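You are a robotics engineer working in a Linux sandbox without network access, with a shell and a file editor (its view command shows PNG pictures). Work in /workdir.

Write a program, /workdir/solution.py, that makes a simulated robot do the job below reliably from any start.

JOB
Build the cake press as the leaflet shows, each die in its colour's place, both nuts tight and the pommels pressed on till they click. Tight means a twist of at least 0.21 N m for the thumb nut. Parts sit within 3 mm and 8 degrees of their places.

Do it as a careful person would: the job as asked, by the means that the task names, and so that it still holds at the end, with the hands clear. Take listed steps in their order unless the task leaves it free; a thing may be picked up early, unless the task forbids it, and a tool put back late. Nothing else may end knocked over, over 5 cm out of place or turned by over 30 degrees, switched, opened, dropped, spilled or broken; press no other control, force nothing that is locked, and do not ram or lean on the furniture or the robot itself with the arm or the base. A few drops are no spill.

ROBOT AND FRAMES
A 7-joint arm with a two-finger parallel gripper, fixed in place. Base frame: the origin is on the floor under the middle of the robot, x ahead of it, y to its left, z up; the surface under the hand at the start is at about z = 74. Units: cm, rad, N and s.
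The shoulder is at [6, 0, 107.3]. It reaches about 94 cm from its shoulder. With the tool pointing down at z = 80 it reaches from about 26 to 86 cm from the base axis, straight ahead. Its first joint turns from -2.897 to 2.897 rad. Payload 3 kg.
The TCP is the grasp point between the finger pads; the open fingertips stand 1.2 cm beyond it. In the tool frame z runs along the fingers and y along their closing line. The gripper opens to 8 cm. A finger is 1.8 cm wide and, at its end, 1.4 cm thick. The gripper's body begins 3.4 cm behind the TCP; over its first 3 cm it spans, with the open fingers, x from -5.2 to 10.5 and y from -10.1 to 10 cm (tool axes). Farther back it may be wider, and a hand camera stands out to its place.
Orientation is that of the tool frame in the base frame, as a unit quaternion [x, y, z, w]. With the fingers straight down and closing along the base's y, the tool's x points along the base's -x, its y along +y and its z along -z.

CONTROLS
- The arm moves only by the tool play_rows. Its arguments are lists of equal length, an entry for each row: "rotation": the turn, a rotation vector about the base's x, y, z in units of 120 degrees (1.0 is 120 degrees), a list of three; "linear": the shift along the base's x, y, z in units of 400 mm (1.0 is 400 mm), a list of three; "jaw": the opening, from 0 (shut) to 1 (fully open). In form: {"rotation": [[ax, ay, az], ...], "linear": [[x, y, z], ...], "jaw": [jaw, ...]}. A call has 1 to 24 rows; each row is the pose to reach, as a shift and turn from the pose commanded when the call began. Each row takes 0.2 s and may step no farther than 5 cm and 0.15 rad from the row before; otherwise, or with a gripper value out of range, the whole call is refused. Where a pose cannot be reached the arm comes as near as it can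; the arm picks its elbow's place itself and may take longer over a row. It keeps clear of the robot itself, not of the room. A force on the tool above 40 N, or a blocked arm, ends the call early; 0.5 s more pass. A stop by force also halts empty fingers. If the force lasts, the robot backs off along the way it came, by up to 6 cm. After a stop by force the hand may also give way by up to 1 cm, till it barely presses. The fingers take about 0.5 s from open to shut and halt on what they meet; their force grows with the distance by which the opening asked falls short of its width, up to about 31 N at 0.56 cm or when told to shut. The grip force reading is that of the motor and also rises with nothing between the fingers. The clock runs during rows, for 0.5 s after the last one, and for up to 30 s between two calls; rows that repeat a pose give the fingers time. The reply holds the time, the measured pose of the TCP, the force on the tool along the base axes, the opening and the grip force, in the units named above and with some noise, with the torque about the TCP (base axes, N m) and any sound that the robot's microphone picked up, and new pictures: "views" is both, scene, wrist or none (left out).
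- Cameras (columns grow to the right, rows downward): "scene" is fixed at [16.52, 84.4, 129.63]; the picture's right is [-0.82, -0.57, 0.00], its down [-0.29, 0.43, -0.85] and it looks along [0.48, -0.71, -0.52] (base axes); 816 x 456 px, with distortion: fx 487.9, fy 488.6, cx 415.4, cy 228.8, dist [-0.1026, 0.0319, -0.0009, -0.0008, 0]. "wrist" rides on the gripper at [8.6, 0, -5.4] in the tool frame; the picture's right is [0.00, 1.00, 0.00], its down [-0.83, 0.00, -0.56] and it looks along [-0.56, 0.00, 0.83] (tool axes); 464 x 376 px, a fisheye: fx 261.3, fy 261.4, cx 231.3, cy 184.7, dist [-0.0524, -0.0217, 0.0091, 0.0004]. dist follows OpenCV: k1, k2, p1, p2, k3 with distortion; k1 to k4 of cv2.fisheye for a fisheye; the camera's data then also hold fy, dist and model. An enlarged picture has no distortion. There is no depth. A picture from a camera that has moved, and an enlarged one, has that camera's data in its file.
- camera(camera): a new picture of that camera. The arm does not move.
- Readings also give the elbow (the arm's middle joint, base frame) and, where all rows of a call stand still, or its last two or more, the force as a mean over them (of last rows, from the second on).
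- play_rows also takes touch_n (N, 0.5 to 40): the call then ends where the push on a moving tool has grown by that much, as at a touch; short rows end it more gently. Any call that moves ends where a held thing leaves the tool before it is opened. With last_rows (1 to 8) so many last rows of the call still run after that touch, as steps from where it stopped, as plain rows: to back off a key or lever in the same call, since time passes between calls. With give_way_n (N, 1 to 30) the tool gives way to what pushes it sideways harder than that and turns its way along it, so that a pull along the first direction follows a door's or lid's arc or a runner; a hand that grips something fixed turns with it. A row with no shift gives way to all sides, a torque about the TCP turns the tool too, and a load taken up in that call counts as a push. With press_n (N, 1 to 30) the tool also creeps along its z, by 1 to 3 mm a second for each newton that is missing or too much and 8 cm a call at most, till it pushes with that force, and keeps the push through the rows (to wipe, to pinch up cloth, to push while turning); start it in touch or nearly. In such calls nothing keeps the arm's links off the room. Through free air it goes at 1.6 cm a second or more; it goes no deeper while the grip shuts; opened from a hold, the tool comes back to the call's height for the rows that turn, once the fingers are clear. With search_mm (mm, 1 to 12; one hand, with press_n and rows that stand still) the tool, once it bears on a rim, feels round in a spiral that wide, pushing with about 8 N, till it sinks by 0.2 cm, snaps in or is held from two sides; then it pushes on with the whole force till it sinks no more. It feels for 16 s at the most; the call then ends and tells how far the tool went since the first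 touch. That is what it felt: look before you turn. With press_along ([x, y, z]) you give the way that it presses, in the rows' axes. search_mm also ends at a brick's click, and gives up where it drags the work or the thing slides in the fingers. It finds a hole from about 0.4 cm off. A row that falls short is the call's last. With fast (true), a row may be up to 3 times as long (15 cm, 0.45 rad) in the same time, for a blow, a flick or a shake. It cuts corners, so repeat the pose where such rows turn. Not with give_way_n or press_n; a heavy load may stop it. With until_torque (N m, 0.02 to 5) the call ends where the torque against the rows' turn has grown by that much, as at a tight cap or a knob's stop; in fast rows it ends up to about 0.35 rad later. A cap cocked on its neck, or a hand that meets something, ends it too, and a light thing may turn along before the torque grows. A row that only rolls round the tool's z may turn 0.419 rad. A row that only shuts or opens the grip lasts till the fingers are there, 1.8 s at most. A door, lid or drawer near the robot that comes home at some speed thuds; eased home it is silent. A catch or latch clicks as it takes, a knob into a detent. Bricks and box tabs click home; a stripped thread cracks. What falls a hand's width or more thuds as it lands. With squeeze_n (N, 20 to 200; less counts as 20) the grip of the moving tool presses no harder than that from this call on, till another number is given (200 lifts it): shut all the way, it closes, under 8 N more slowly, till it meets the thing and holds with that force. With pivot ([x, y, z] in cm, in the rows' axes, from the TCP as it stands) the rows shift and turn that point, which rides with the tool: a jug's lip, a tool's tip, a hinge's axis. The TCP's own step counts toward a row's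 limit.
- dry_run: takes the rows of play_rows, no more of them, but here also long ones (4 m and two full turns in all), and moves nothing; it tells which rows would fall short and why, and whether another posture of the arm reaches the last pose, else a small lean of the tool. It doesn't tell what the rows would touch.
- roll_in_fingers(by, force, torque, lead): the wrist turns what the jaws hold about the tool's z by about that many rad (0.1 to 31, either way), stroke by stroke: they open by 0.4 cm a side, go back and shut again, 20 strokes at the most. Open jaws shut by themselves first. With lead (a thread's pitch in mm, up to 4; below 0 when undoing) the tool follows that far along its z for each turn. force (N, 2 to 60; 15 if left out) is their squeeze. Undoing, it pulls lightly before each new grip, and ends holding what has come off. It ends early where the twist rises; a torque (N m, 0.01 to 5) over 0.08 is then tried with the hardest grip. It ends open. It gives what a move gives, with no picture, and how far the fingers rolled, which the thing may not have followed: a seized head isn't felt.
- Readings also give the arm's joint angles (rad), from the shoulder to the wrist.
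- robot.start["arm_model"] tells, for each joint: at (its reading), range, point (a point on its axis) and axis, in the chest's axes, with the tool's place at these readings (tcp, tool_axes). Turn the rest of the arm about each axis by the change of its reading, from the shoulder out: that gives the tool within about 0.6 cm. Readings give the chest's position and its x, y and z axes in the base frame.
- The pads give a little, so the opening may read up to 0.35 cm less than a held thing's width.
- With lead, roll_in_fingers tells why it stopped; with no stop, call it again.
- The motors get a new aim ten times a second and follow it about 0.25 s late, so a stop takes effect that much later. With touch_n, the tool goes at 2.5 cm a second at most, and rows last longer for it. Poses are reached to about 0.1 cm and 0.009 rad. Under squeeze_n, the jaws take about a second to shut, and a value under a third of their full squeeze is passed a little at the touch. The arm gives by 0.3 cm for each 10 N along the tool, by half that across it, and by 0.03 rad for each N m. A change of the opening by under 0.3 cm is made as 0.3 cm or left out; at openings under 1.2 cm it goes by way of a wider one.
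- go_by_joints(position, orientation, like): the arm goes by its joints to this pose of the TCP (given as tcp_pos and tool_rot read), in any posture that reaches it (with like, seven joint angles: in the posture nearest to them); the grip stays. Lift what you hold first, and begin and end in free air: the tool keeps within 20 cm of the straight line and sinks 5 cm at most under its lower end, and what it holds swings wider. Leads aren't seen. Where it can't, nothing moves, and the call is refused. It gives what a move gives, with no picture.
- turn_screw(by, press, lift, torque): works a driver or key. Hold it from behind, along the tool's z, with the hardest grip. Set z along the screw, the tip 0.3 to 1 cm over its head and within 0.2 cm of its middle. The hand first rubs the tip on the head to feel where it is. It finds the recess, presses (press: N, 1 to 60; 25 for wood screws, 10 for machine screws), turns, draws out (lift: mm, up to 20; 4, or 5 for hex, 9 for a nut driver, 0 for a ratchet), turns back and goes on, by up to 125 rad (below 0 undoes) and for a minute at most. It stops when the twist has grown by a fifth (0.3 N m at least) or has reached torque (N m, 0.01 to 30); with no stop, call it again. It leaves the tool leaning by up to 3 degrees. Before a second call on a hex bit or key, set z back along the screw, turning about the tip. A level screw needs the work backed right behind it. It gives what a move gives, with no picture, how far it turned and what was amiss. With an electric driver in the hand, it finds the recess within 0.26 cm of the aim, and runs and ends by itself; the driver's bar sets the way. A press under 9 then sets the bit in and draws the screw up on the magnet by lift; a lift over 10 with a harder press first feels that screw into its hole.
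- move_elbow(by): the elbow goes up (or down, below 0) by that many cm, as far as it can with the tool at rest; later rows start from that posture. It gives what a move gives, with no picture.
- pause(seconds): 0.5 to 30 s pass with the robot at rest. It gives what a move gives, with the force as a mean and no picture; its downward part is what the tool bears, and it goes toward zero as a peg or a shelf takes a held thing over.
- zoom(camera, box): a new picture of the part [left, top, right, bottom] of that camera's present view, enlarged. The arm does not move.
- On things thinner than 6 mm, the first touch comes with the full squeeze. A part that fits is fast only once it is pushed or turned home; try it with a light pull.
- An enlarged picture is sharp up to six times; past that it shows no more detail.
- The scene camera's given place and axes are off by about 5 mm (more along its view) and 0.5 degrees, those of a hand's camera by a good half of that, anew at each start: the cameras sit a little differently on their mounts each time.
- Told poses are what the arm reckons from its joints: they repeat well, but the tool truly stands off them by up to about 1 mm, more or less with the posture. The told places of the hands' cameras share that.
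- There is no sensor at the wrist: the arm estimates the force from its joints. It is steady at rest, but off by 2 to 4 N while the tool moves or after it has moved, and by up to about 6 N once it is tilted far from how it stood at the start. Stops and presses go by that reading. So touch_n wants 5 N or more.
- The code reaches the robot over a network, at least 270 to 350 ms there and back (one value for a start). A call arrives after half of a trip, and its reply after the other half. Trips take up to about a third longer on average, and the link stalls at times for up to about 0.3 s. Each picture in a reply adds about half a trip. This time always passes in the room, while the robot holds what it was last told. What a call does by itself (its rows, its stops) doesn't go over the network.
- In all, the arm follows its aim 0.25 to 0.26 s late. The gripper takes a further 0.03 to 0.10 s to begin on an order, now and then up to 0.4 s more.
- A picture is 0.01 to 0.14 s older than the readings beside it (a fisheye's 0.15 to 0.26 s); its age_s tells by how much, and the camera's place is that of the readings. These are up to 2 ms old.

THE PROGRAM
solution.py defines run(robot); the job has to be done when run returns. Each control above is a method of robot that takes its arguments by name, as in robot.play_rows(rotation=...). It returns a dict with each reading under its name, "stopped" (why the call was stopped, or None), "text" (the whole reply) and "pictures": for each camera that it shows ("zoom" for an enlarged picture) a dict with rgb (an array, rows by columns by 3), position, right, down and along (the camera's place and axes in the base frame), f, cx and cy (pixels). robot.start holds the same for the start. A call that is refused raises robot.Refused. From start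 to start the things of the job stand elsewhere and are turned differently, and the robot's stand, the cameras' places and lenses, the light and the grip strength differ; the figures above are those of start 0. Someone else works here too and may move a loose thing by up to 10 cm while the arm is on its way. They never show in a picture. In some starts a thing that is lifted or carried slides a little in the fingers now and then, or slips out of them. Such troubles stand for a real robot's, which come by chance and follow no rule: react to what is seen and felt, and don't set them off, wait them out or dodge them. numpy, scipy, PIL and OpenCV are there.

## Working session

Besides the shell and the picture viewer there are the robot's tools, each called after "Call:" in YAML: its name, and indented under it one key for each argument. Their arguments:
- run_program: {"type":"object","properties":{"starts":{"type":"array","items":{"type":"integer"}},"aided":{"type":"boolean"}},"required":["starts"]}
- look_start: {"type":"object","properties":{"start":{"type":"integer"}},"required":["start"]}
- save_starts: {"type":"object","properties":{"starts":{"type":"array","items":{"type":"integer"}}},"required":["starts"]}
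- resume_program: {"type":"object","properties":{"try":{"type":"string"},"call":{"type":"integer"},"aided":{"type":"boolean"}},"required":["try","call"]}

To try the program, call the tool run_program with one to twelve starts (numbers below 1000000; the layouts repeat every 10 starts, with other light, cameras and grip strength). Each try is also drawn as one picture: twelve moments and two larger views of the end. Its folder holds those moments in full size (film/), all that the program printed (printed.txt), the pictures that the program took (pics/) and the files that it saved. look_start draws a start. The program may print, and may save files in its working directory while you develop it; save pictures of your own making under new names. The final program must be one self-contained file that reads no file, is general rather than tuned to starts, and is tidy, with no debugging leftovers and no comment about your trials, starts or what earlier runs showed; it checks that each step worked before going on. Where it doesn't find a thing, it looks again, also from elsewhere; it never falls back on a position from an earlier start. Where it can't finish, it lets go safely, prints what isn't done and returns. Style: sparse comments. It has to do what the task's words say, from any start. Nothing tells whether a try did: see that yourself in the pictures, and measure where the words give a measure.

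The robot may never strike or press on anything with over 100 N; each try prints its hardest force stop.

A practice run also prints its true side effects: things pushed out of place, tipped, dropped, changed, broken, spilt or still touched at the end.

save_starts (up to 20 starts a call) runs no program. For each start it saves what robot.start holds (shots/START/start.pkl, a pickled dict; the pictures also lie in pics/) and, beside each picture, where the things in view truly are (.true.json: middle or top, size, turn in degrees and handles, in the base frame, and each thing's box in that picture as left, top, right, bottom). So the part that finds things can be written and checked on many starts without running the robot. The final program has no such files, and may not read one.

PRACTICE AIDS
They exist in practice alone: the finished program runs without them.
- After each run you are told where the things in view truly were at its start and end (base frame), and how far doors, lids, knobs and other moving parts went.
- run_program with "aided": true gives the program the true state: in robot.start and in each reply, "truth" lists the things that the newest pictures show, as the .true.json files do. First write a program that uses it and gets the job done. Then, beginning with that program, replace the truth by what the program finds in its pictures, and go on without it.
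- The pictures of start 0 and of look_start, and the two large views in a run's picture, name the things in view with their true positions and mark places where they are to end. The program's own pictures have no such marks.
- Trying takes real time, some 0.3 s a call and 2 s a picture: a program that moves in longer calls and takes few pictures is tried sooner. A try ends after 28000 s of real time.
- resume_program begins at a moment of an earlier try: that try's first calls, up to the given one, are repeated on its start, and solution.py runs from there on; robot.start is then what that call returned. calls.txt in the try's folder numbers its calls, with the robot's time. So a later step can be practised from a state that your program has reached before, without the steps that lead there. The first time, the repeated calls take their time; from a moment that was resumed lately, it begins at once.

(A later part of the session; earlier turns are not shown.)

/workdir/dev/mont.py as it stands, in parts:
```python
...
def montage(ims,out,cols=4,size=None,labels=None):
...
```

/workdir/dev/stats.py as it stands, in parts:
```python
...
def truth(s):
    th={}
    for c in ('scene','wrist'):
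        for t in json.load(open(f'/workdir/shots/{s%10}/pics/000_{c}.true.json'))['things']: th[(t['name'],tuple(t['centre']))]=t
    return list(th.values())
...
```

View /tmp/m0.png

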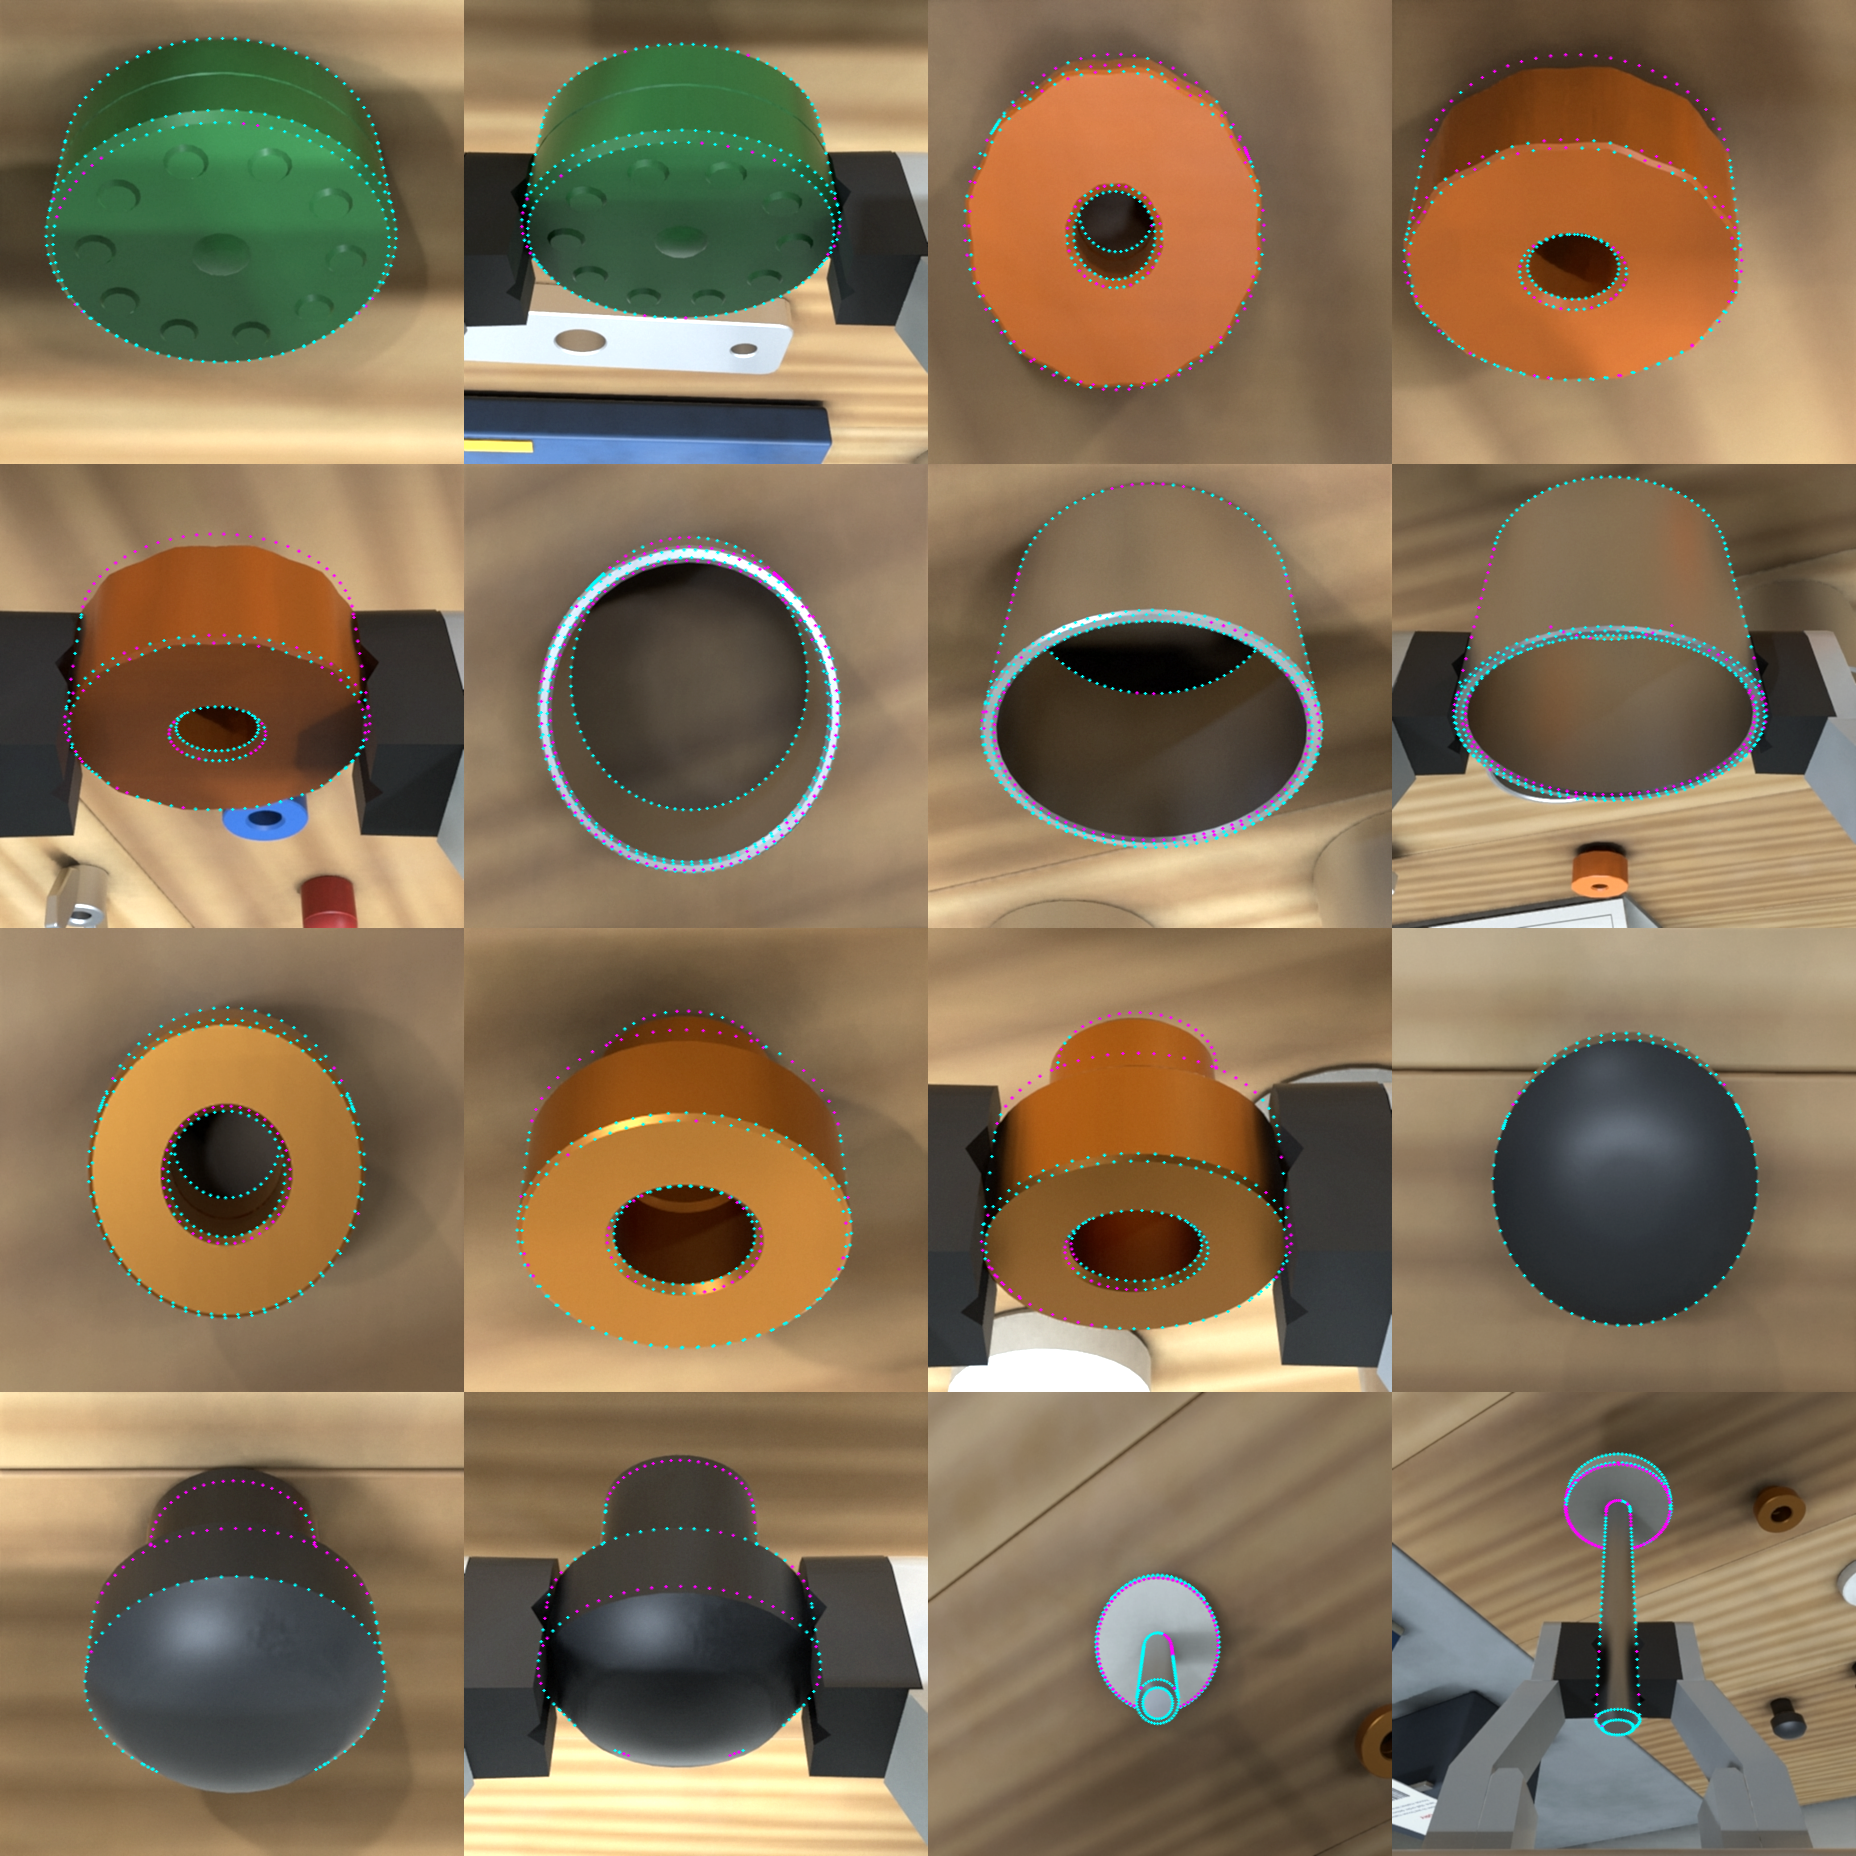

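```bash
cd /workdir && ls -R src dev | head -50 && cat src/a_geom.py src/b_shapes.py src/d_view.py
```

```text
dev:
base.py
cal1.py
cal2.py
common.py
mont.py
prof.py
st1.py
stats.py

src:
a_geom.py
b_shapes.py
d_view.py
"""Builds the three-cake press with one arm and its wrist camera. Units: cm, rad, N."""
import itertools
from dataclasses import dataclass, field

import cv2
import numpy as np
from scipy import ndimage
from scipy.spatial.transform import Rotation

X, Y, Z = np.eye(3)
DOWN = np.diag([-1.0, 1.0, -1.0])


def turn(vector):
    return Rotation.from_rotvec(vector).as_matrix()


def turn_of(matrix):
    return Rotation.from_matrix(matrix).as_rotvec()


def unit(v):
    return v / np.maximum(np.linalg.norm(v, axis=-1, keepdims=True), 1e-9)


def heading(angle):
    return np.stack([np.cos(angle), np.sin(angle), np.zeros_like(angle)], -1)


def wrap(angle, span=2 * np.pi):
    return (angle + span / 2) % span - span / 2


def apart(a, b):
    return float(np.hypot(a[0] - b[0], a[1] - b[1]))


def level(p, z):
    return np.array([p[0], p[1], z], float)


def grid(*axes):
    """All sums of steps along the given (direction, reach, step) axes."""
    lines = [np.outer(np.arange(-round(reach / step), round(reach / step) + 1) * step, way)
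             for way, reach, step in axes]
    points = np.zeros((1, 3))
    for line in lines:
        points = (points[:, None] + line).reshape(-1, 3)
    return points


@dataclass
class Pose:
    p: np.ndarray
    R: np.ndarray = field(default_factory=lambda: np.eye(3))

    def __matmul__(self, other):
        return Pose(self.p + self.R @ other.p, self.R @ other.R)

    def inverse(self):
        return Pose(-self.R.T @ self.p, self.R.T)

    def out(self, points):
        return np.asarray(points, float) @ self.R.T + self.p

    def into(self, points):
        return (np.asarray(points, float) - self.p) @ self.R

    def moved(self, shift, spin=(0, 0, 0)):
        return Pose(self.p + shift, turn(spin) @ self.R)

    @property
    def yaw(self):
        return float(np.arctan2(self.R[1, 0], self.R[0, 0]))


# Shapes. edges(eye) gives the edge points seen from there, each with the direction across its edge.

def across(points, tangents, eye):
    return unit(np.cross(tangents, points - eye))


def circle(radius, centre, count):
    angles = (np.arange(count) + 0.5) * 2 * np.pi / count
    return radius * heading(angles) + centre, heading(angles + np.pi / 2)


class Turned:
    """A solid of revolution, given by its half section as (radius, height) corners."""
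    CELL = 0.01

    def __init__(self, *section, above=-1.0):
        self.section = np.array(section, float)
        self.radius, self.height = self.section.max(0)
        self.above = above
        solid = np.zeros((int(self.height / self.CELL) + 9, int(self.radius / self.CELL) + 9), np.uint8)
        cv2.fillPoly(solid, [np.round(self.section / self.CELL).astype(np.int32) + [0, 4]], 1)
        self.solid = cv2.erode(solid, np.ones((3, 3), np.uint8)) > 0

    def edges(self, eye):
        points, normals = [], []
        sides = np.roll(self.section, -1, 0) - self.section
        ways = unit(sides)
        distance, bearing = np.hypot(eye[0], eye[1]) + 1e-6, np.arctan2(eye[1], eye[0])
        for i, (r, h) in enumerate(self.section):
            if r > 0 and ways[i] @ ways[i - 1] < 0.93:
                p, t = circle(r, h * Z, int(30 + 25 * r))
                points.append(p)
                normals.append(across(p, t, eye))
            nr, nz = ways[i, 1], -ways[i, 0]
            length = np.linalg.norm(sides[i])
            if nr > 0.05 and length > 0.2:
                count = int(3 + 4 * length)
                rs, hs = (self.section[i] + np.outer((np.arange(count) + 0.5) / count, sides[i])).T
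                cosine = (rs * nr + (hs - eye[2]) * nz) / (distance * nr)
                ok = np.abs(cosine) < 1
                for sign in (1, -1):
                    out = heading(bearing + sign * np.arccos(cosine[ok]))
                    points.append(out * rs[ok, None] + np.outer(hs[ok], Z))
                    normals.append(out * nr + nz * Z)
        points, normals = np.vstack(points), np.vstack(normals)
        rays = points[:, None] + unit(eye - points)[:, None] * np.geomspace(0.03, 11, 90)[:, None]
        rows = np.clip(rays[..., 2] / self.CELL + 4.5, 0, self.solid.shape[0] - 1).astype(int)
        cols = np.clip(np.hypot(rays[..., 0], rays[..., 1]) / self.CELL + 0.5, 0, self.solid.shape[1] - 1)
        seen = ~self.solid[rows, cols.astype(int)].any(1) & (points[:, 2] > self.above)
        return points[seen], normals[seen]


class Drawn:
    """Level rectangles (x, y, z, length, width) and circles (x, y, z, radius)."""

    def __init__(self, rectangles=(), circles=()):
        parts = [circle(r, np.array([x, y, z]), int(24 + 18 * r)) for x, y, z, r in circles]
        for x, y, z, length, width in rectangles:
            for sign in (1, -1):
                for along, other, a, b in ((X, Y, length, width), (Y, X, width, length)):
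                    steps = np.linspace(-1, 1, int(8 + 1.5 * a)) * max(a / 2 - 0.8, 0.3 * a)
                    parts.append((np.outer(steps, along) + sign * b / 2 * other + [x, y, z],
                                  np.tile(along, (len(steps), 1))))
        self.points, self.tangents = (np.vstack(p) for p in zip(*parts))

    def edges(self, eye):
        return self.points, across(self.points, self.tangents, eye)


class Group:
    def __init__(self, *members):
        self.members = [(shape, np.array(at, float)) for shape, at in members]

    def edges(self, eye):
        found = [(shape.edges(eye - at), at) for shape, at in self.members]
        return np.vstack([e[0] + at for e, at in found]), np.vstack([e[1] for e, _ in found])


# Pictures and the fitting of shapes to them.

class View:
    """An enlarged (pinhole) picture; hidden(points) tells what the hand covers."""
    MIX = np.array([[0.3, 0.5, 0.2], [1.2, -1.2, 0], [0.45, 0.45, -0.9]], np.float32)

    def __init__(self, picture, pose, hidden=None):
        self.rgb = np.asarray(picture['rgb'], np.float32)
        self.pose, self.f = pose, picture['f']
        self.centre = np.array([picture['cx'], picture['cy']]) - 0.5
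        self.size = np.array(self.rgb.shape[1::-1])
        self.hidden = hidden or (lambda points: np.zeros(len(points), bool))
        self.sharp = cv2.GaussianBlur(self.rgb, (0, 0), 0.9) @ self.MIX.T

    def project(self, points):
        c = self.pose.into(points)
        return c[..., :2] / np.maximum(c[..., 2:], 1e-3) * self.f + self.centre

    def shows(self, points, margin=4):
        uv = self.project(points)
        return ((uv > margin) & (uv < self.size - 1 - margin)).all(-1)

    def sample(self, image, points):
        uv = self.project(points).astype(np.float32)
        return cv2.remap(image, uv[..., 0], uv[..., 1], cv2.INTER_LINEAR, borderMode=cv2.BORDER_REPLICATE)

    def pixel(self, point):
        return float(self.pose.into(point)[..., 2].mean() / self.f)

    def edges(self, shape, pose):
        points, normals = shape.edges(pose.into(self.pose.p))
        points, normals = pose.out(points), normals @ pose.R.T
        seen = self.shows(points) & ~self.hidden(points)
        return points[seen], normals[seen]

    def match(self, shape, pose, shifts, step):
        """How well the shape's edges lie on the picture's, for each shift."""
        points, normals = self.edges(shape, pose)
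        if len(points) < 12:
            return np.zeros(len(shifts))
        thin = 1 + len(points) // 260
        points, normals = points[::thin], normals[::thin]
        blur = max(0.55 * step / self.pixel(points), 0.8)
        soft = cv2.GaussianBlur(self.sharp, (0, 0), blur)
        scale = (blur + 1) / (soft[..., :1] + 20)
        places = points + shifts[:, None]
        gy, gx = (self.sample(g * scale, places) for g in np.gradient(soft, axis=(0, 1)))
        nx, ny = unit(normals @ self.pose.R[:, :2]).T[..., None]
        force = np.linalg.norm(gx * nx + gy * ny, axis=2) - np.linalg.norm(gx * ny - gy * nx, axis=2)
        force = np.maximum(force, 0) * self.shows(places, 0)
        return (force / (force + 0.07)).mean(1)

    def offsets(self, points, normals, reach):
        """Distance to the picture's edge along each normal, and that edge's weight."""
        pixel = self.pixel(points)
        steps = np.arange(-2 * reach - 3, 2 * reach + 4) / 2
        tangents = unit(np.cross(normals, points - self.pose.p))
        line = points[:, None] + normals[:, None] * (steps * pixel)[:, None]
        values = sum(self.sample(self.sharp, line + tangents[:, None] * k * pixel) for k in (-1.5, 0, 1.5)) / 3
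        slope = np.linalg.norm(values[:, 2:] - values[:, :-2], axis=2) / (values[..., 0].mean(1, keepdims=True) + 20)
        before, here, after = slope[:, :-2], slope[:, 1:-1], slope[:, 2:]
        steps = steps[2:-2]
        peaks = np.where((here >= before) & (here > after), here, 0)
        pick = np.arange(len(points)), np.argmax(peaks * np.exp(-0.5 * (steps / (0.7 * reach)) ** 2), 1)
        bend = np.minimum(before[pick] - 2 * here[pick] + after[pick], -1e-9)
        fine = np.clip(0.5 * (before[pick] - after[pick]) / bend, -1, 1)
        force = np.maximum(peaks[pick] - 0.008, 0)
        return (steps[pick[1]] + fine / 2) * pixel, force / (force + 0.03)


def robust(rows, offsets, weights, prior, drift, tolerance):
    """Least squares that drops outliers; prior holds each unknown's spread about -drift."""
    step = np.zeros(rows.shape[1])
    for limit in (3, 2, 1.4, 1, 1):
        miss = (offsets - rows @ step) / (limit * tolerance)
        w = weights * np.maximum(1 - miss ** 2, 0) ** 2 / tolerance ** 2
        step = np.linalg.solve(rows.T * w @ rows + np.diag(prior ** -2.0),
                               rows.T @ (w * offsets) - drift / prior ** 2)
    return step


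def fit(views, shape, pose, spread, frame=np.eye(3), reaches=(5, 4, 3, 2, 2)):
    """Refines a pose. spread: how far it may shift and turn along the frame's axes.
    Returns the pose and the share of the shape's edges that the pictures bear out."""
    prior, drift, support = np.maximum(np.array(spread, float), 1e-5), np.zeros(6), 0.0
    for reach in reaches:
        found = []
        for view in views:
            points, normals = view.edges(shape, pose)
            if len(points) >= 12:
                offsets, weights = view.offsets(points, normals, reach)
                rows = np.hstack([normals @ frame, np.cross(points - pose.p, normals) @ frame])
                found.append((rows, offsets, weights, np.full(len(points), view.pixel(points))))
        if not found:
            return pose, 0.0
        rows, offsets, weights, pixel = (np.concatenate(f) for f in zip(*found))
        step = robust(rows, offsets, weights, prior, drift, pixel * (0.8 + 0.4 * reach))
        pose, drift = pose.moved(frame @ step[:3], frame @ step[3:]), drift + step
        close = np.abs(offsets - rows @ step) < np.maximum(1.1 * pixel, 0.015)
        support = float(np.mean(close * np.minimum(2.5 * weights, 1)))
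    return pose, support


def search(view, shape, pose, spread, axes, step, frame=np.eye(3), spins=((0, 0, 0),)):
    """Tries the shape over a grid of (direction, reach) axes and refines the best places."""
    shifts = grid(*((way, reach, step) for way, reach in axes))
    poses = [pose.moved(0, spin) for spin in spins]
    scores = np.array([view.match(shape, p, shifts, step) for p in poses])
    results = []
    for _ in range(3):
        i, k = np.unravel_index(scores.argmax(), scores.shape)
        if results and scores[i, k] < 0.75 * top:
            break
        top = scores[i, k] if not results else top
        results.append(fit([view], shape, poses[i].moved(shifts[k]), spread, frame))
        scores[max(i - 1, 0):i + 2, np.linalg.norm(shifts - shifts[k], axis=1) < 1.8 * step] = 0
    return max(results, key=lambda r: r[1])
```

```bash
cd /workdir && cat dev/base.py dev/common.py dev/mont.py dev/stats.py dev/prof.py dev/cal2.py; ls runs
```

```text
import numpy as np, pickle, cv2
from scipy.spatial.transform import Rotation as Ro
DOWN=np.diag([-1.,1,-1])
def rz(a): return Ro.from_rotvec([0,0,a]).as_matrix()
def tool(yaw,lean=0): return rz(yaw)@Ro.from_rotvec([0,-lean,0]).as_matrix()@DOWN
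class Arm:
    def __init__(s,robot):
        s.r=robot; s.last=robot.start; s.jaw=1.0; s.shots=[]
    @property
    def p(s): return np.array(s.last['tcp_pos'],float)
    @property
    def R(s): return Ro.from_quat(s.last['tool_rot']).as_matrix()
    def go(s,p=None,R=None,jaw=None,step=4.5,hold=1,**kw):
        if jaw is not None: s.jaw=jaw
        p=s.p if p is None else np.array(p,float); R=s.R if R is None else R
        d=p-s.p; w=Ro.from_matrix(R@s.R.T).as_rotvec()
        n=int(np.ceil(max(np.linalg.norm(d)/step,np.linalg.norm(w)/0.14,1)))
        m=min(n,24-hold)
        t=[(i+1)/n for i in range(m)]; t+= [t[-1]]*hold
        s.last=s.r.play_rows(rotation=[list(w*k/np.radians(120)) for k in t],linear=[list(d*k/40) for k in t],jaw=[s.jaw]*len(t),**kw)
        if m<n and not s.last['stopped']: return s.go(p,R,step=step,hold=hold,**kw)
        return s.last
    def proj(s,cam,P):
        A=np.array([cam['right'],cam['down'],cam['along']]); c=(np.atleast_2d(P)-cam['position'])@A.T
        K=np.array([[cam['f'],0,cam['cx']],[0,cam.get('fy',cam['f']),cam['cy']],[0,0,1]])
        if cam.get('model')=='fisheye':
            return cv2.fisheye.projectPoints(c[None],np.zeros(3),np.zeros(3),K,np.array(cam['dist']))[0].reshape(-1,2)
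        return cv2.projectPoints(c,np.zeros(3),np.zeros(3),K,np.array(cam.get('dist',np.zeros(5))))[0].reshape(-1,2)
    def zscene(s,P,rad,tag=''):
        cam=s.r.start['pictures']['scene']; u=s.proj(cam,P)[0]; h=rad*cam['f']/np.linalg.norm(np.array(P)-cam['position'])
        b=[max(0,u[0]-h*1.8),max(0,u[1]-h),min(816,u[0]+h*1.8),min(456,u[1]+h)]
        r=s.r.zoom(camera='scene',box=[float(x) for x in b]); s.keep(r['pictures']['zoom'],tag); return r
    def zwrist(s,P,rad,tag=''):
        cam=dict(s.r.start['pictures']['wrist']); R0=Ro.from_quat(s.r.start['tool_rot']).as_matrix(); M=s.R@R0.T
        cam['position']=s.p+M@(cam['position']-np.array(s.r.start['tcp_pos']))
        for k in('right','down','along'): cam[k]=M@cam[k]
        u=s.proj(cam,P)[0]; h=rad*cam['f']/np.linalg.norm(np.array(P)-cam['position'])
        b=[max(0,u[0]-h),max(0,u[1]-h),min(464,u[0]+h),min(376,u[1]+h)]
        r=s.r.zoom(camera='wrist',box=[float(x) for x in b]); s.keep(r['pictures']['zoom'],tag); return r
    def keep(s,pic,tag=''):
        s.shots.append(dict(pic,tag=tag,p=s.p,q=s.last['tool_rot'],joints=s.last['joint angles'],opening=s.last['opening']))
    def save(s): pickle.dump(s.shots,open('shots.pkl','wb'))
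import sys, glob, pickle, json
src=''.join(open(f).read() for f in sorted(glob.glob('/workdir/src/[a-y]_*.py')))
exec(compile(src,'src','exec'))
from mont import montage
def told(s): return Pose(np.array(s['position'],float),Rotation.from_matrix(np.array([s['right'],s['down'],s['along']]).T).as_matrix())
def overlay(v,shape,pose,k=1):
    im=np.clip(v.rgb*min(2.0,110/v.rgb.mean()),0,255).astype(np.uint8)
    im=cv2.resize(im,None,fx=k,fy=k,interpolation=cv2.INTER_CUBIC)
    P,N=v.edges(shape,pose)
    if len(P):
        o,w=v.offsets(P,N,2); ok=(abs(o)<max(1.1*v.pixel(P),.015))&(w>.2)
        for u,g in zip(v.project(P),ok): cv2.circle(im,tuple(np.round(((u+.5)*k-.5)*16).astype(int)),16,(0,255,255) if g else (255,0,255),-1,cv2.LINE_AA,4)
    return im
import cv2, numpy as np, pickle, sys
def montage(ims,out,cols=4,size=None,labels=None):
    ims=[np.ascontiguousarray(i[...,::-1]) if i.ndim==3 else cv2.cvtColor(i,cv2.COLOR_GRAY2BGR) for i in ims]
    if size: ims=[cv2.resize(i,None,fx=size/i.shape[1],fy=size/i.shape[1],interpolation=cv2.INTER_AREA) for i in ims]
    H=max(i.shape[0] for i in ims); W=max(i.shape[1] for i in ims)
    ims=[cv2.copyMakeBorder(i,0,H-i.shape[0],0,W-i.shape[1],0) for i in ims]
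    if labels:
        for i,l in zip(ims,labels):
            cv2.putText(i,str(l),(4,14),0,0.5,(0,0,0),3); cv2.putText(i,str(l),(4,14),0,0.5,(0,255,255),1)
    while len(ims)%cols: ims.append(np.zeros_like(ims[0]))
    cv2.imwrite(out,np.vstack([np.hstack(ims[i:i+cols]) for i in range(0,len(ims),cols)]))
import pickle, numpy as np, cv2, json, glob
from mont import montage
def truth(s):
    th={}
    for c in ('scene','wrist'):
        for t in json.load(open(f'/workdir/shots/{s%10}/pics/000_{c}.true.json'))['things']: th[(t['name'],tuple(t['centre']))]=t
    return list(th.values())
def proj(s,P):
    A=np.array([s['right'],s['down'],s['along']]).T
    c=(P-s['position'])@A; return c[...,:2]/c[...,2:]*s['f']+[s['cx'],s['cy']]
from common import *
S=pickle.load(open('../runs/006_start0/shots.pkl','rb'))
M=Pose(np.array([0.05,-0.15,0.27]),turn(np.radians([-0.1,0.3,-0.3])))
G=dict(
 green=([(0,0),(2.2,0),(2.2,1.5),(2.1,1.6),(0,1.6)],[33.5,16.7]),
 yellow=([(0,0),(2.2,0),(2.2,1.5),(2.1,1.6),(0,1.6)],[39.5,42.6]),
 nut=([(0.43,0),(1,0),(1,.3),(1.58,.3),(1.58,1.55),(1.53,1.6),(0.5,1.6),(0.43,1.53)],[50.8,43.8]),
 tube=([(2.27,0),(2.45,0),(2.45,3.36),(2.41,3.4),(2.31,3.4),(2.27,3.36)],[52.6,36.4]),
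 bush=([(.55,0),(.78,0),(.78,.9),(1.3,.9),(1.3,1.86),(1.26,1.9),(.6,1.9),(.55,1.85)],[50.7,-16.1]),
 pommel=([(0,0),(.95,0),(.95,1.5),(1.5,1.5),(1.5,2.2),(1.2,2.5),(.85,2.71),(.45,2.85),(0,2.9)],[76.6,-25.6]),
 plunger=([(0,0),(2.2,0),(2.2,.75),(2.15,.8),(.5,.8),(.5,9.05),(.35,9.2),(0,9.2)],[48.2,-33.8]))
ims=[]
for k,(sec,xy) in G.items():
    sh=Turned(*sec)
    for s in S:
        if s['tag'].split()[0]!=k or 'scene' in s['tag']: continue
        v=View(s,told(s)@M); p=Pose(np.array([*xy,74.+(5 if 'held' in s['tag'] else 0)]))
        p,q=search(v,sh,p,[1,1,1,0,0,0],[(X,.4),(Y,.4),(Z,.2)],.07)
        print(s['tag'],np.round(p.p,3),round(q,2)); ims.append(overlay(v,sh,p))
montage([ims[i] for i in (1,3,8,9,11,12,13,15,16,17,19,20,21,23,24,27)],'/tmp/m0.png',4)
import pickle, numpy as np, cv2, sys
from scipy.spatial.transform import Rotation as Ro
from scipy.optimize import least_squares
from scipy.ndimage import map_coordinates, gaussian_filter
S=pickle.load(open(sys.argv[1],'rb'))[:18]
def model(x):
    cx,cy,z,a,L,W=x
    e=np.array([np.cos(a),np.sin(a),0]); n=np.array([-e[1],e[0],0]); c=np.array([cx,cy,z])
    P=[];N=[]
    for s in(1,-1):
        for t in np.linspace(-.46,.46,16): P.append(c+t*L*e+s*W/2*n);N.append(s*n)
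        for t in np.linspace(-.3,.3,8): P.append(c+s*L/2*e+t*W*n);N.append(s*e)
    return np.array(P),np.array(N)
def proj(s,P,m,mode):
    A=np.array([s['right'],s['down'],s['along']]).T; A=Ro.from_matrix(A).as_matrix(); o=s['position']
    if mode=='tcp':
        M=np.array([[0,1,0],[-0.8270,0,-0.5622],[-0.5622,0,0.8270]]).T
        o=s['p']+A@M.T@np.array([8.62,0,-5.31])
    o=o+A@m[:3]; A=A@Ro.from_rotvec(m[3:6]).as_matrix()
    c=(P-o)@A; return c[:,:2]/c[:,2:]*s['f']+[s['cx']+m[6],s['cy']+m[7]]
def edges(s,P,N,m,rng):
    u=proj(s,P,m,'cam'); T=np.cross(N,[0,0,1]); t=proj(s,P+.01*T,m,'cam')-u; n=np.c_[t[:,1],-t[:,0]]; n/=np.linalg.norm(n,axis=1)[:,None]
    n*=np.sign(((proj(s,P+.01*N,m,'cam')-u)*n).sum(1))[:,None]
    im=s['rgb'].astype(np.float32); f=gaussian_filter(im[...,0]*0.4+im[...,1]*0.6,0.8)
    d=np.arange(-rng,rng+.01,0.25); Q=u[:,None]+d[None,:,None]*n[:,None]
    g=-np.gradient(map_coordinates(f,[Q[...,1],Q[...,0]],order=3),axis=1)
    w=np.maximum(g-0.6*g.max(1,keepdims=True),0)
    return u+((w*d).sum(1)/w.sum(1))[:,None]*n,n
v=np.r_[55.6,6.8,75.6,np.radians(-95),8,1,np.zeros(6)]
for it,rng in enumerate((10,5,3)):
    P,N=model(v[:6]); E=[edges(s,P,N,np.r_[v[6:],0,0],rng) for s in S]
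    def res(v,mode,use):
        P=model(v[:6])[0]
        return np.concatenate([((proj(S[i],P,np.r_[v[6:],0,0],mode)-E[i][0])*E[i][1]).sum(1)*24/S[i]['f'] for i in use])
    v=least_squares(res,v,args=('cam',range(18)),loss='soft_l1',f_scale=.02).x
for mode in('cam','tcp'):
  for use in (range(18),[0,1,2,3,4,5,6],[11,12,13,14,15,16,17],[0,3,5,14,16,1]):
    r=least_squares(res,v,args=(mode,use))
    print(mode,np.round(r.x[:6],3),np.round(r.x[6:9],3),np.round(np.degrees(r.x[9:]),3),'rms mm',np.round(10*np.sqrt(np.mean(r.fun**2)),3))
    if len(use)==18:
        F=r.fun.reshape(18,-1); print(np.round(10*np.array([F[:,:16].mean(1)-F[:,24:40].mean(1),F[:,16:24].mean(1)-F[:,40:].mean(1)])/2,2))
002_start3
003_start4
004_start0
005_start0
005_start1
005_start2
005_start3
005_start4
005_start5
005_start6
005_start7
005_start8
005_start9
006_start0
```

View /workdir/start0/pics/000_scene.png

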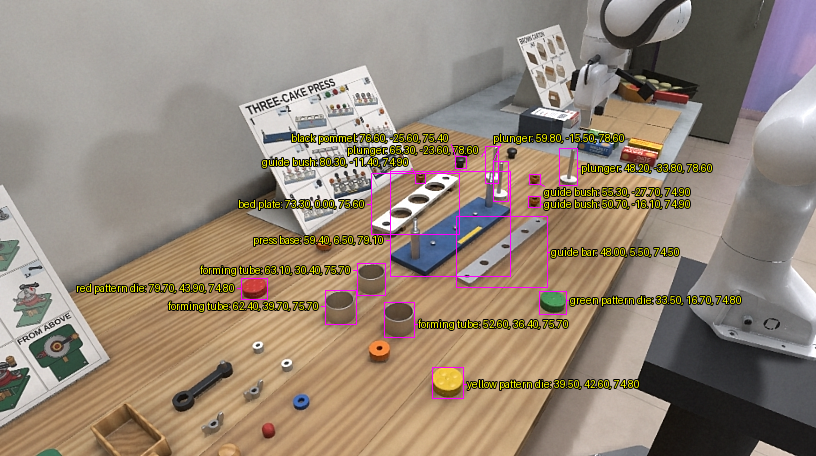

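```bash
cd /workdir/dev && cat > v1.py <<'E'
from common import *
S=pickle.load(open('../runs/004_start0/shots.pkl','rb'))
print(len(S)); 
for i,s in enumerate(S): print(i,s['tag'],np.round(s['position'],1),np.round(s['along'],2),round(s['f']))
montage([s['rgb'] for s in S[:1]+S[18:]],'/tmp/m0.png',5,size=340,labels=[s['tag'] for s in S[:1]+S[18:]])
from stats import truth
for t in truth(0): print(t)
E
python v1.py; python -c "
import pickle,cv2
S=pickle.load(open('/workdir/runs/005_start0/shots.pkl','rb'))
cv2.imwrite('/tmp/leaf.png',cv2.resize(S[-1]['rgb'][...,::-1],None,fx=2,fy=2,interpolation=cv2.INTER_CUBIC))"
```

```text
30
0 base [50.8  6.4 98.1] [ 0.57  0.   -0.82] 485
1 base [59.   6.3 99.6] [ 0.24  0.01 -0.97] 487
2 base [42.9  6.4 98.3] [ 0.76 -0.   -0.66] 600
3 base [ 45.8   6.4 111.1] [ 0.56  0.   -0.83] 871
4 base [53.4 12.4 98.1] [ 0.4  -0.39 -0.83] 487
5 base [59.4 14.9 97.9] [-0.01 -0.56 -0.83] 482
6 base [59.3  6.8 99.6] [ 0.   -0.24 -0.97] 488
7 base [65.5 12.5 98. ] [-0.4  -0.4  -0.83] 488
8 base [67.4  9.4 98. ] [-0.53 -0.2  -0.82] 484
9 base [67.6  9.2 97.9] [-0.54 -0.2  -0.82] 482
10 base [67.8  8.9 98.4] [-0.54 -0.2  -0.82] 494
11 base [ 59.3  20.  111.1] [-0.   -0.56 -0.83] 871
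12 base [52.3  6.4 94.3] [ 0.56 -0.   -0.83] 365
13 base [53.3  0.3 98. ] [ 0.4   0.4  -0.83] 486
14 base [59.4 -2.2 98.1] [ 0.    0.56 -0.83] 488
15 base [59.4 -9.4 93.7] [ 0.    0.81 -0.58] 486
16 base [ 59.4  -7.2 111. ] [-0.    0.56 -0.83] 870
17 base [ 57.2   4.2 105.4] [ 0.23  0.23 -0.94] 656
18 post [ 51.1  -5.6 101.3] [ 0.56 -0.07 -0.83] 1422
19 post2 [ 53.8  16.9 101.3] [ 0.53  0.19 -0.83] 1426
20 peg [52.3  5.5 94.3] [ 0.56  0.07 -0.83] 1731
21 plate [66.1 -0.1 94.7] [ 0.56  0.01 -0.83] 1052
22 plateend [65.6 11.5 94.7] [ 0.55  0.11 -0.83] 1422
23 bar [40.9  4.4 93.8] [ 0.55  0.07 -0.83] 1428
24 barend [43.  15.5 93.6] [ 0.52  0.22 -0.82] 1412
25 die [27.3 12.8 93.6] [ 0.48  0.29 -0.83] 1424
26 tube [47.  31.8 94.8] [ 0.44  0.34 -0.83] 1218
27 plunger [ 42.5 -29.4  97.2] [ 0.44 -0.35 -0.83] 817
28 bush [ 44.  -13.8  93.7] [ 0.53 -0.19 -0.83] 1731
29 pommel [ 69.8 -23.3  94.1] [ 0.53 -0.19 -0.83] 1718
{'name': 'press base', 'centre': [59.4, 6.5, 79.1], 'size': [32.0, 9.0, 10.2], 'yaw': -95.0, 'tilt': 0, 'foot_top_z': [74.0, 84.2], 'box': [258, 193, 435, 282]}
{'name': 'bed plate', 'centre': [73.3, 0.0, 75.6], 'size': [31.0, 5.8, 0.8], 'yaw': -87.0, 'tilt': 0, 'foot_top_z': [75.2, 76.0], 'box': [225, 258, 376, 293]}
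{'name': 'guide bar', 'centre': [48.0, 5.5, 74.5], 'size': [30.0, 3.6, 1.0], 'yaw': 83.0, 'tilt': 0, 'foot_top_z': [74.0, 75.0], 'box': [268, 135, 433, 185]}
{'name': 'yellow pattern die', 'centre': [39.5, 42.6, 74.8], 'size': [4.4, 4.4, 1.6], 'yaw': 155.0, 'tilt': 0, 'foot_top_z': [74.0, 75.6], 'box': [486, 125, 502, 152]}
{'name': 'forming tube', 'centre': [52.6, 36.4, 75.7], 'size': [4.9, 4.9, 3.4], 'yaw': -101.0, 'tilt': 0, 'foot_top_z': [74.0, 77.4], 'box': [457, 176, 478, 207]}
{'name': 'plunger', 'centre': [65.3, -23.6, 78.6], 'size': [4.4, 4.4, 9.2], 'yaw': 165.0, 'tilt': 0, 'foot_top_z': [74.0, 83.2], 'box': [164, 239, 192, 294]}
{'name': 'guide bush', 'centre': [55.3, -27.7, 74.9], 'size': [2.6, 2.6, 1.9], 'yaw': -119.0, 'tilt': 0, 'foot_top_z': [74.0, 75.9], 'box': [133, 199, 151, 218]}
{'name': 'red pattern die', 'centre': [79.7, 43.9, 74.8], 'size': [4.4, 4.4, 1.6], 'yaw': 19.0, 'tilt': 0, 'foot_top_z': [74.0, 75.6], 'box': [427, 258, 443, 275]}
{'name': 'forming tube', 'centre': [63.1, 30.4, 75.7], 'size': [4.9, 4.9, 3.4], 'yaw': 12.0, 'tilt': 0, 'foot_top_z': [74.0, 77.4], 'box': [423, 216, 448, 246]}
{'name': 'plunger', 'centre': [59.8, -15.5, 78.6], 'size': [4.4, 4.4, 9.2], 'yaw': 20.0, 'tilt': 0, 'foot_top_z': [74.0, 83.2], 'box': [210, 216, 238, 274]}
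{'name': 'guide bush', 'centre': [80.3, -11.4, 74.9], 'size': [2.6, 2.6, 1.9], 'yaw': -107.0, 'tilt': 0, 'foot_top_z': [74.0, 75.9], 'box': [239, 292, 252, 303]}
{'name': 'green pattern die', 'centre': [33.5, 16.7, 74.8], 'size': [4.4, 4.4, 1.6], 'yaw': -57.0, 'tilt': 0, 'foot_top_z': [74.0, 75.6], 'box': [423, 63, 456, 105]}
{'name': 'forming tube', 'centre': [62.4, 39.7, 75.7], 'size': [4.9, 4.9, 3.4], 'yaw': 26.0, 'tilt': 0, 'foot_top_z': [74.0, 77.4], 'box': [446, 211, 468, 239]}
{'name': 'plunger', 'centre': [48.2, -33.8, 78.6], 'size': [4.4, 4.4, 9.2], 'yaw': 166.0, 'tilt': 0, 'foot_top_z': [74.0, 83.2], 'box': [67, 149, 112, 205]}
{'name': 'guide bush', 'centre': [50.7, -16.1, 74.9], 'size': [2.6, 2.6, 1.9], 'yaw': -150.0, 'tilt': 0, 'foot_top_z': [74.0, 75.9], 'box': [208, 172, 229, 192]}
{'name': 'black pommel', 'centre': [76.6, -25.6, 75.4], 'size': [3.0, 3.0, 2.9], 'yaw': -15.0, 'tilt': 0, 'foot_top_z': [74.0, 76.9], 'box': [168, 280, 184, 297]}
```

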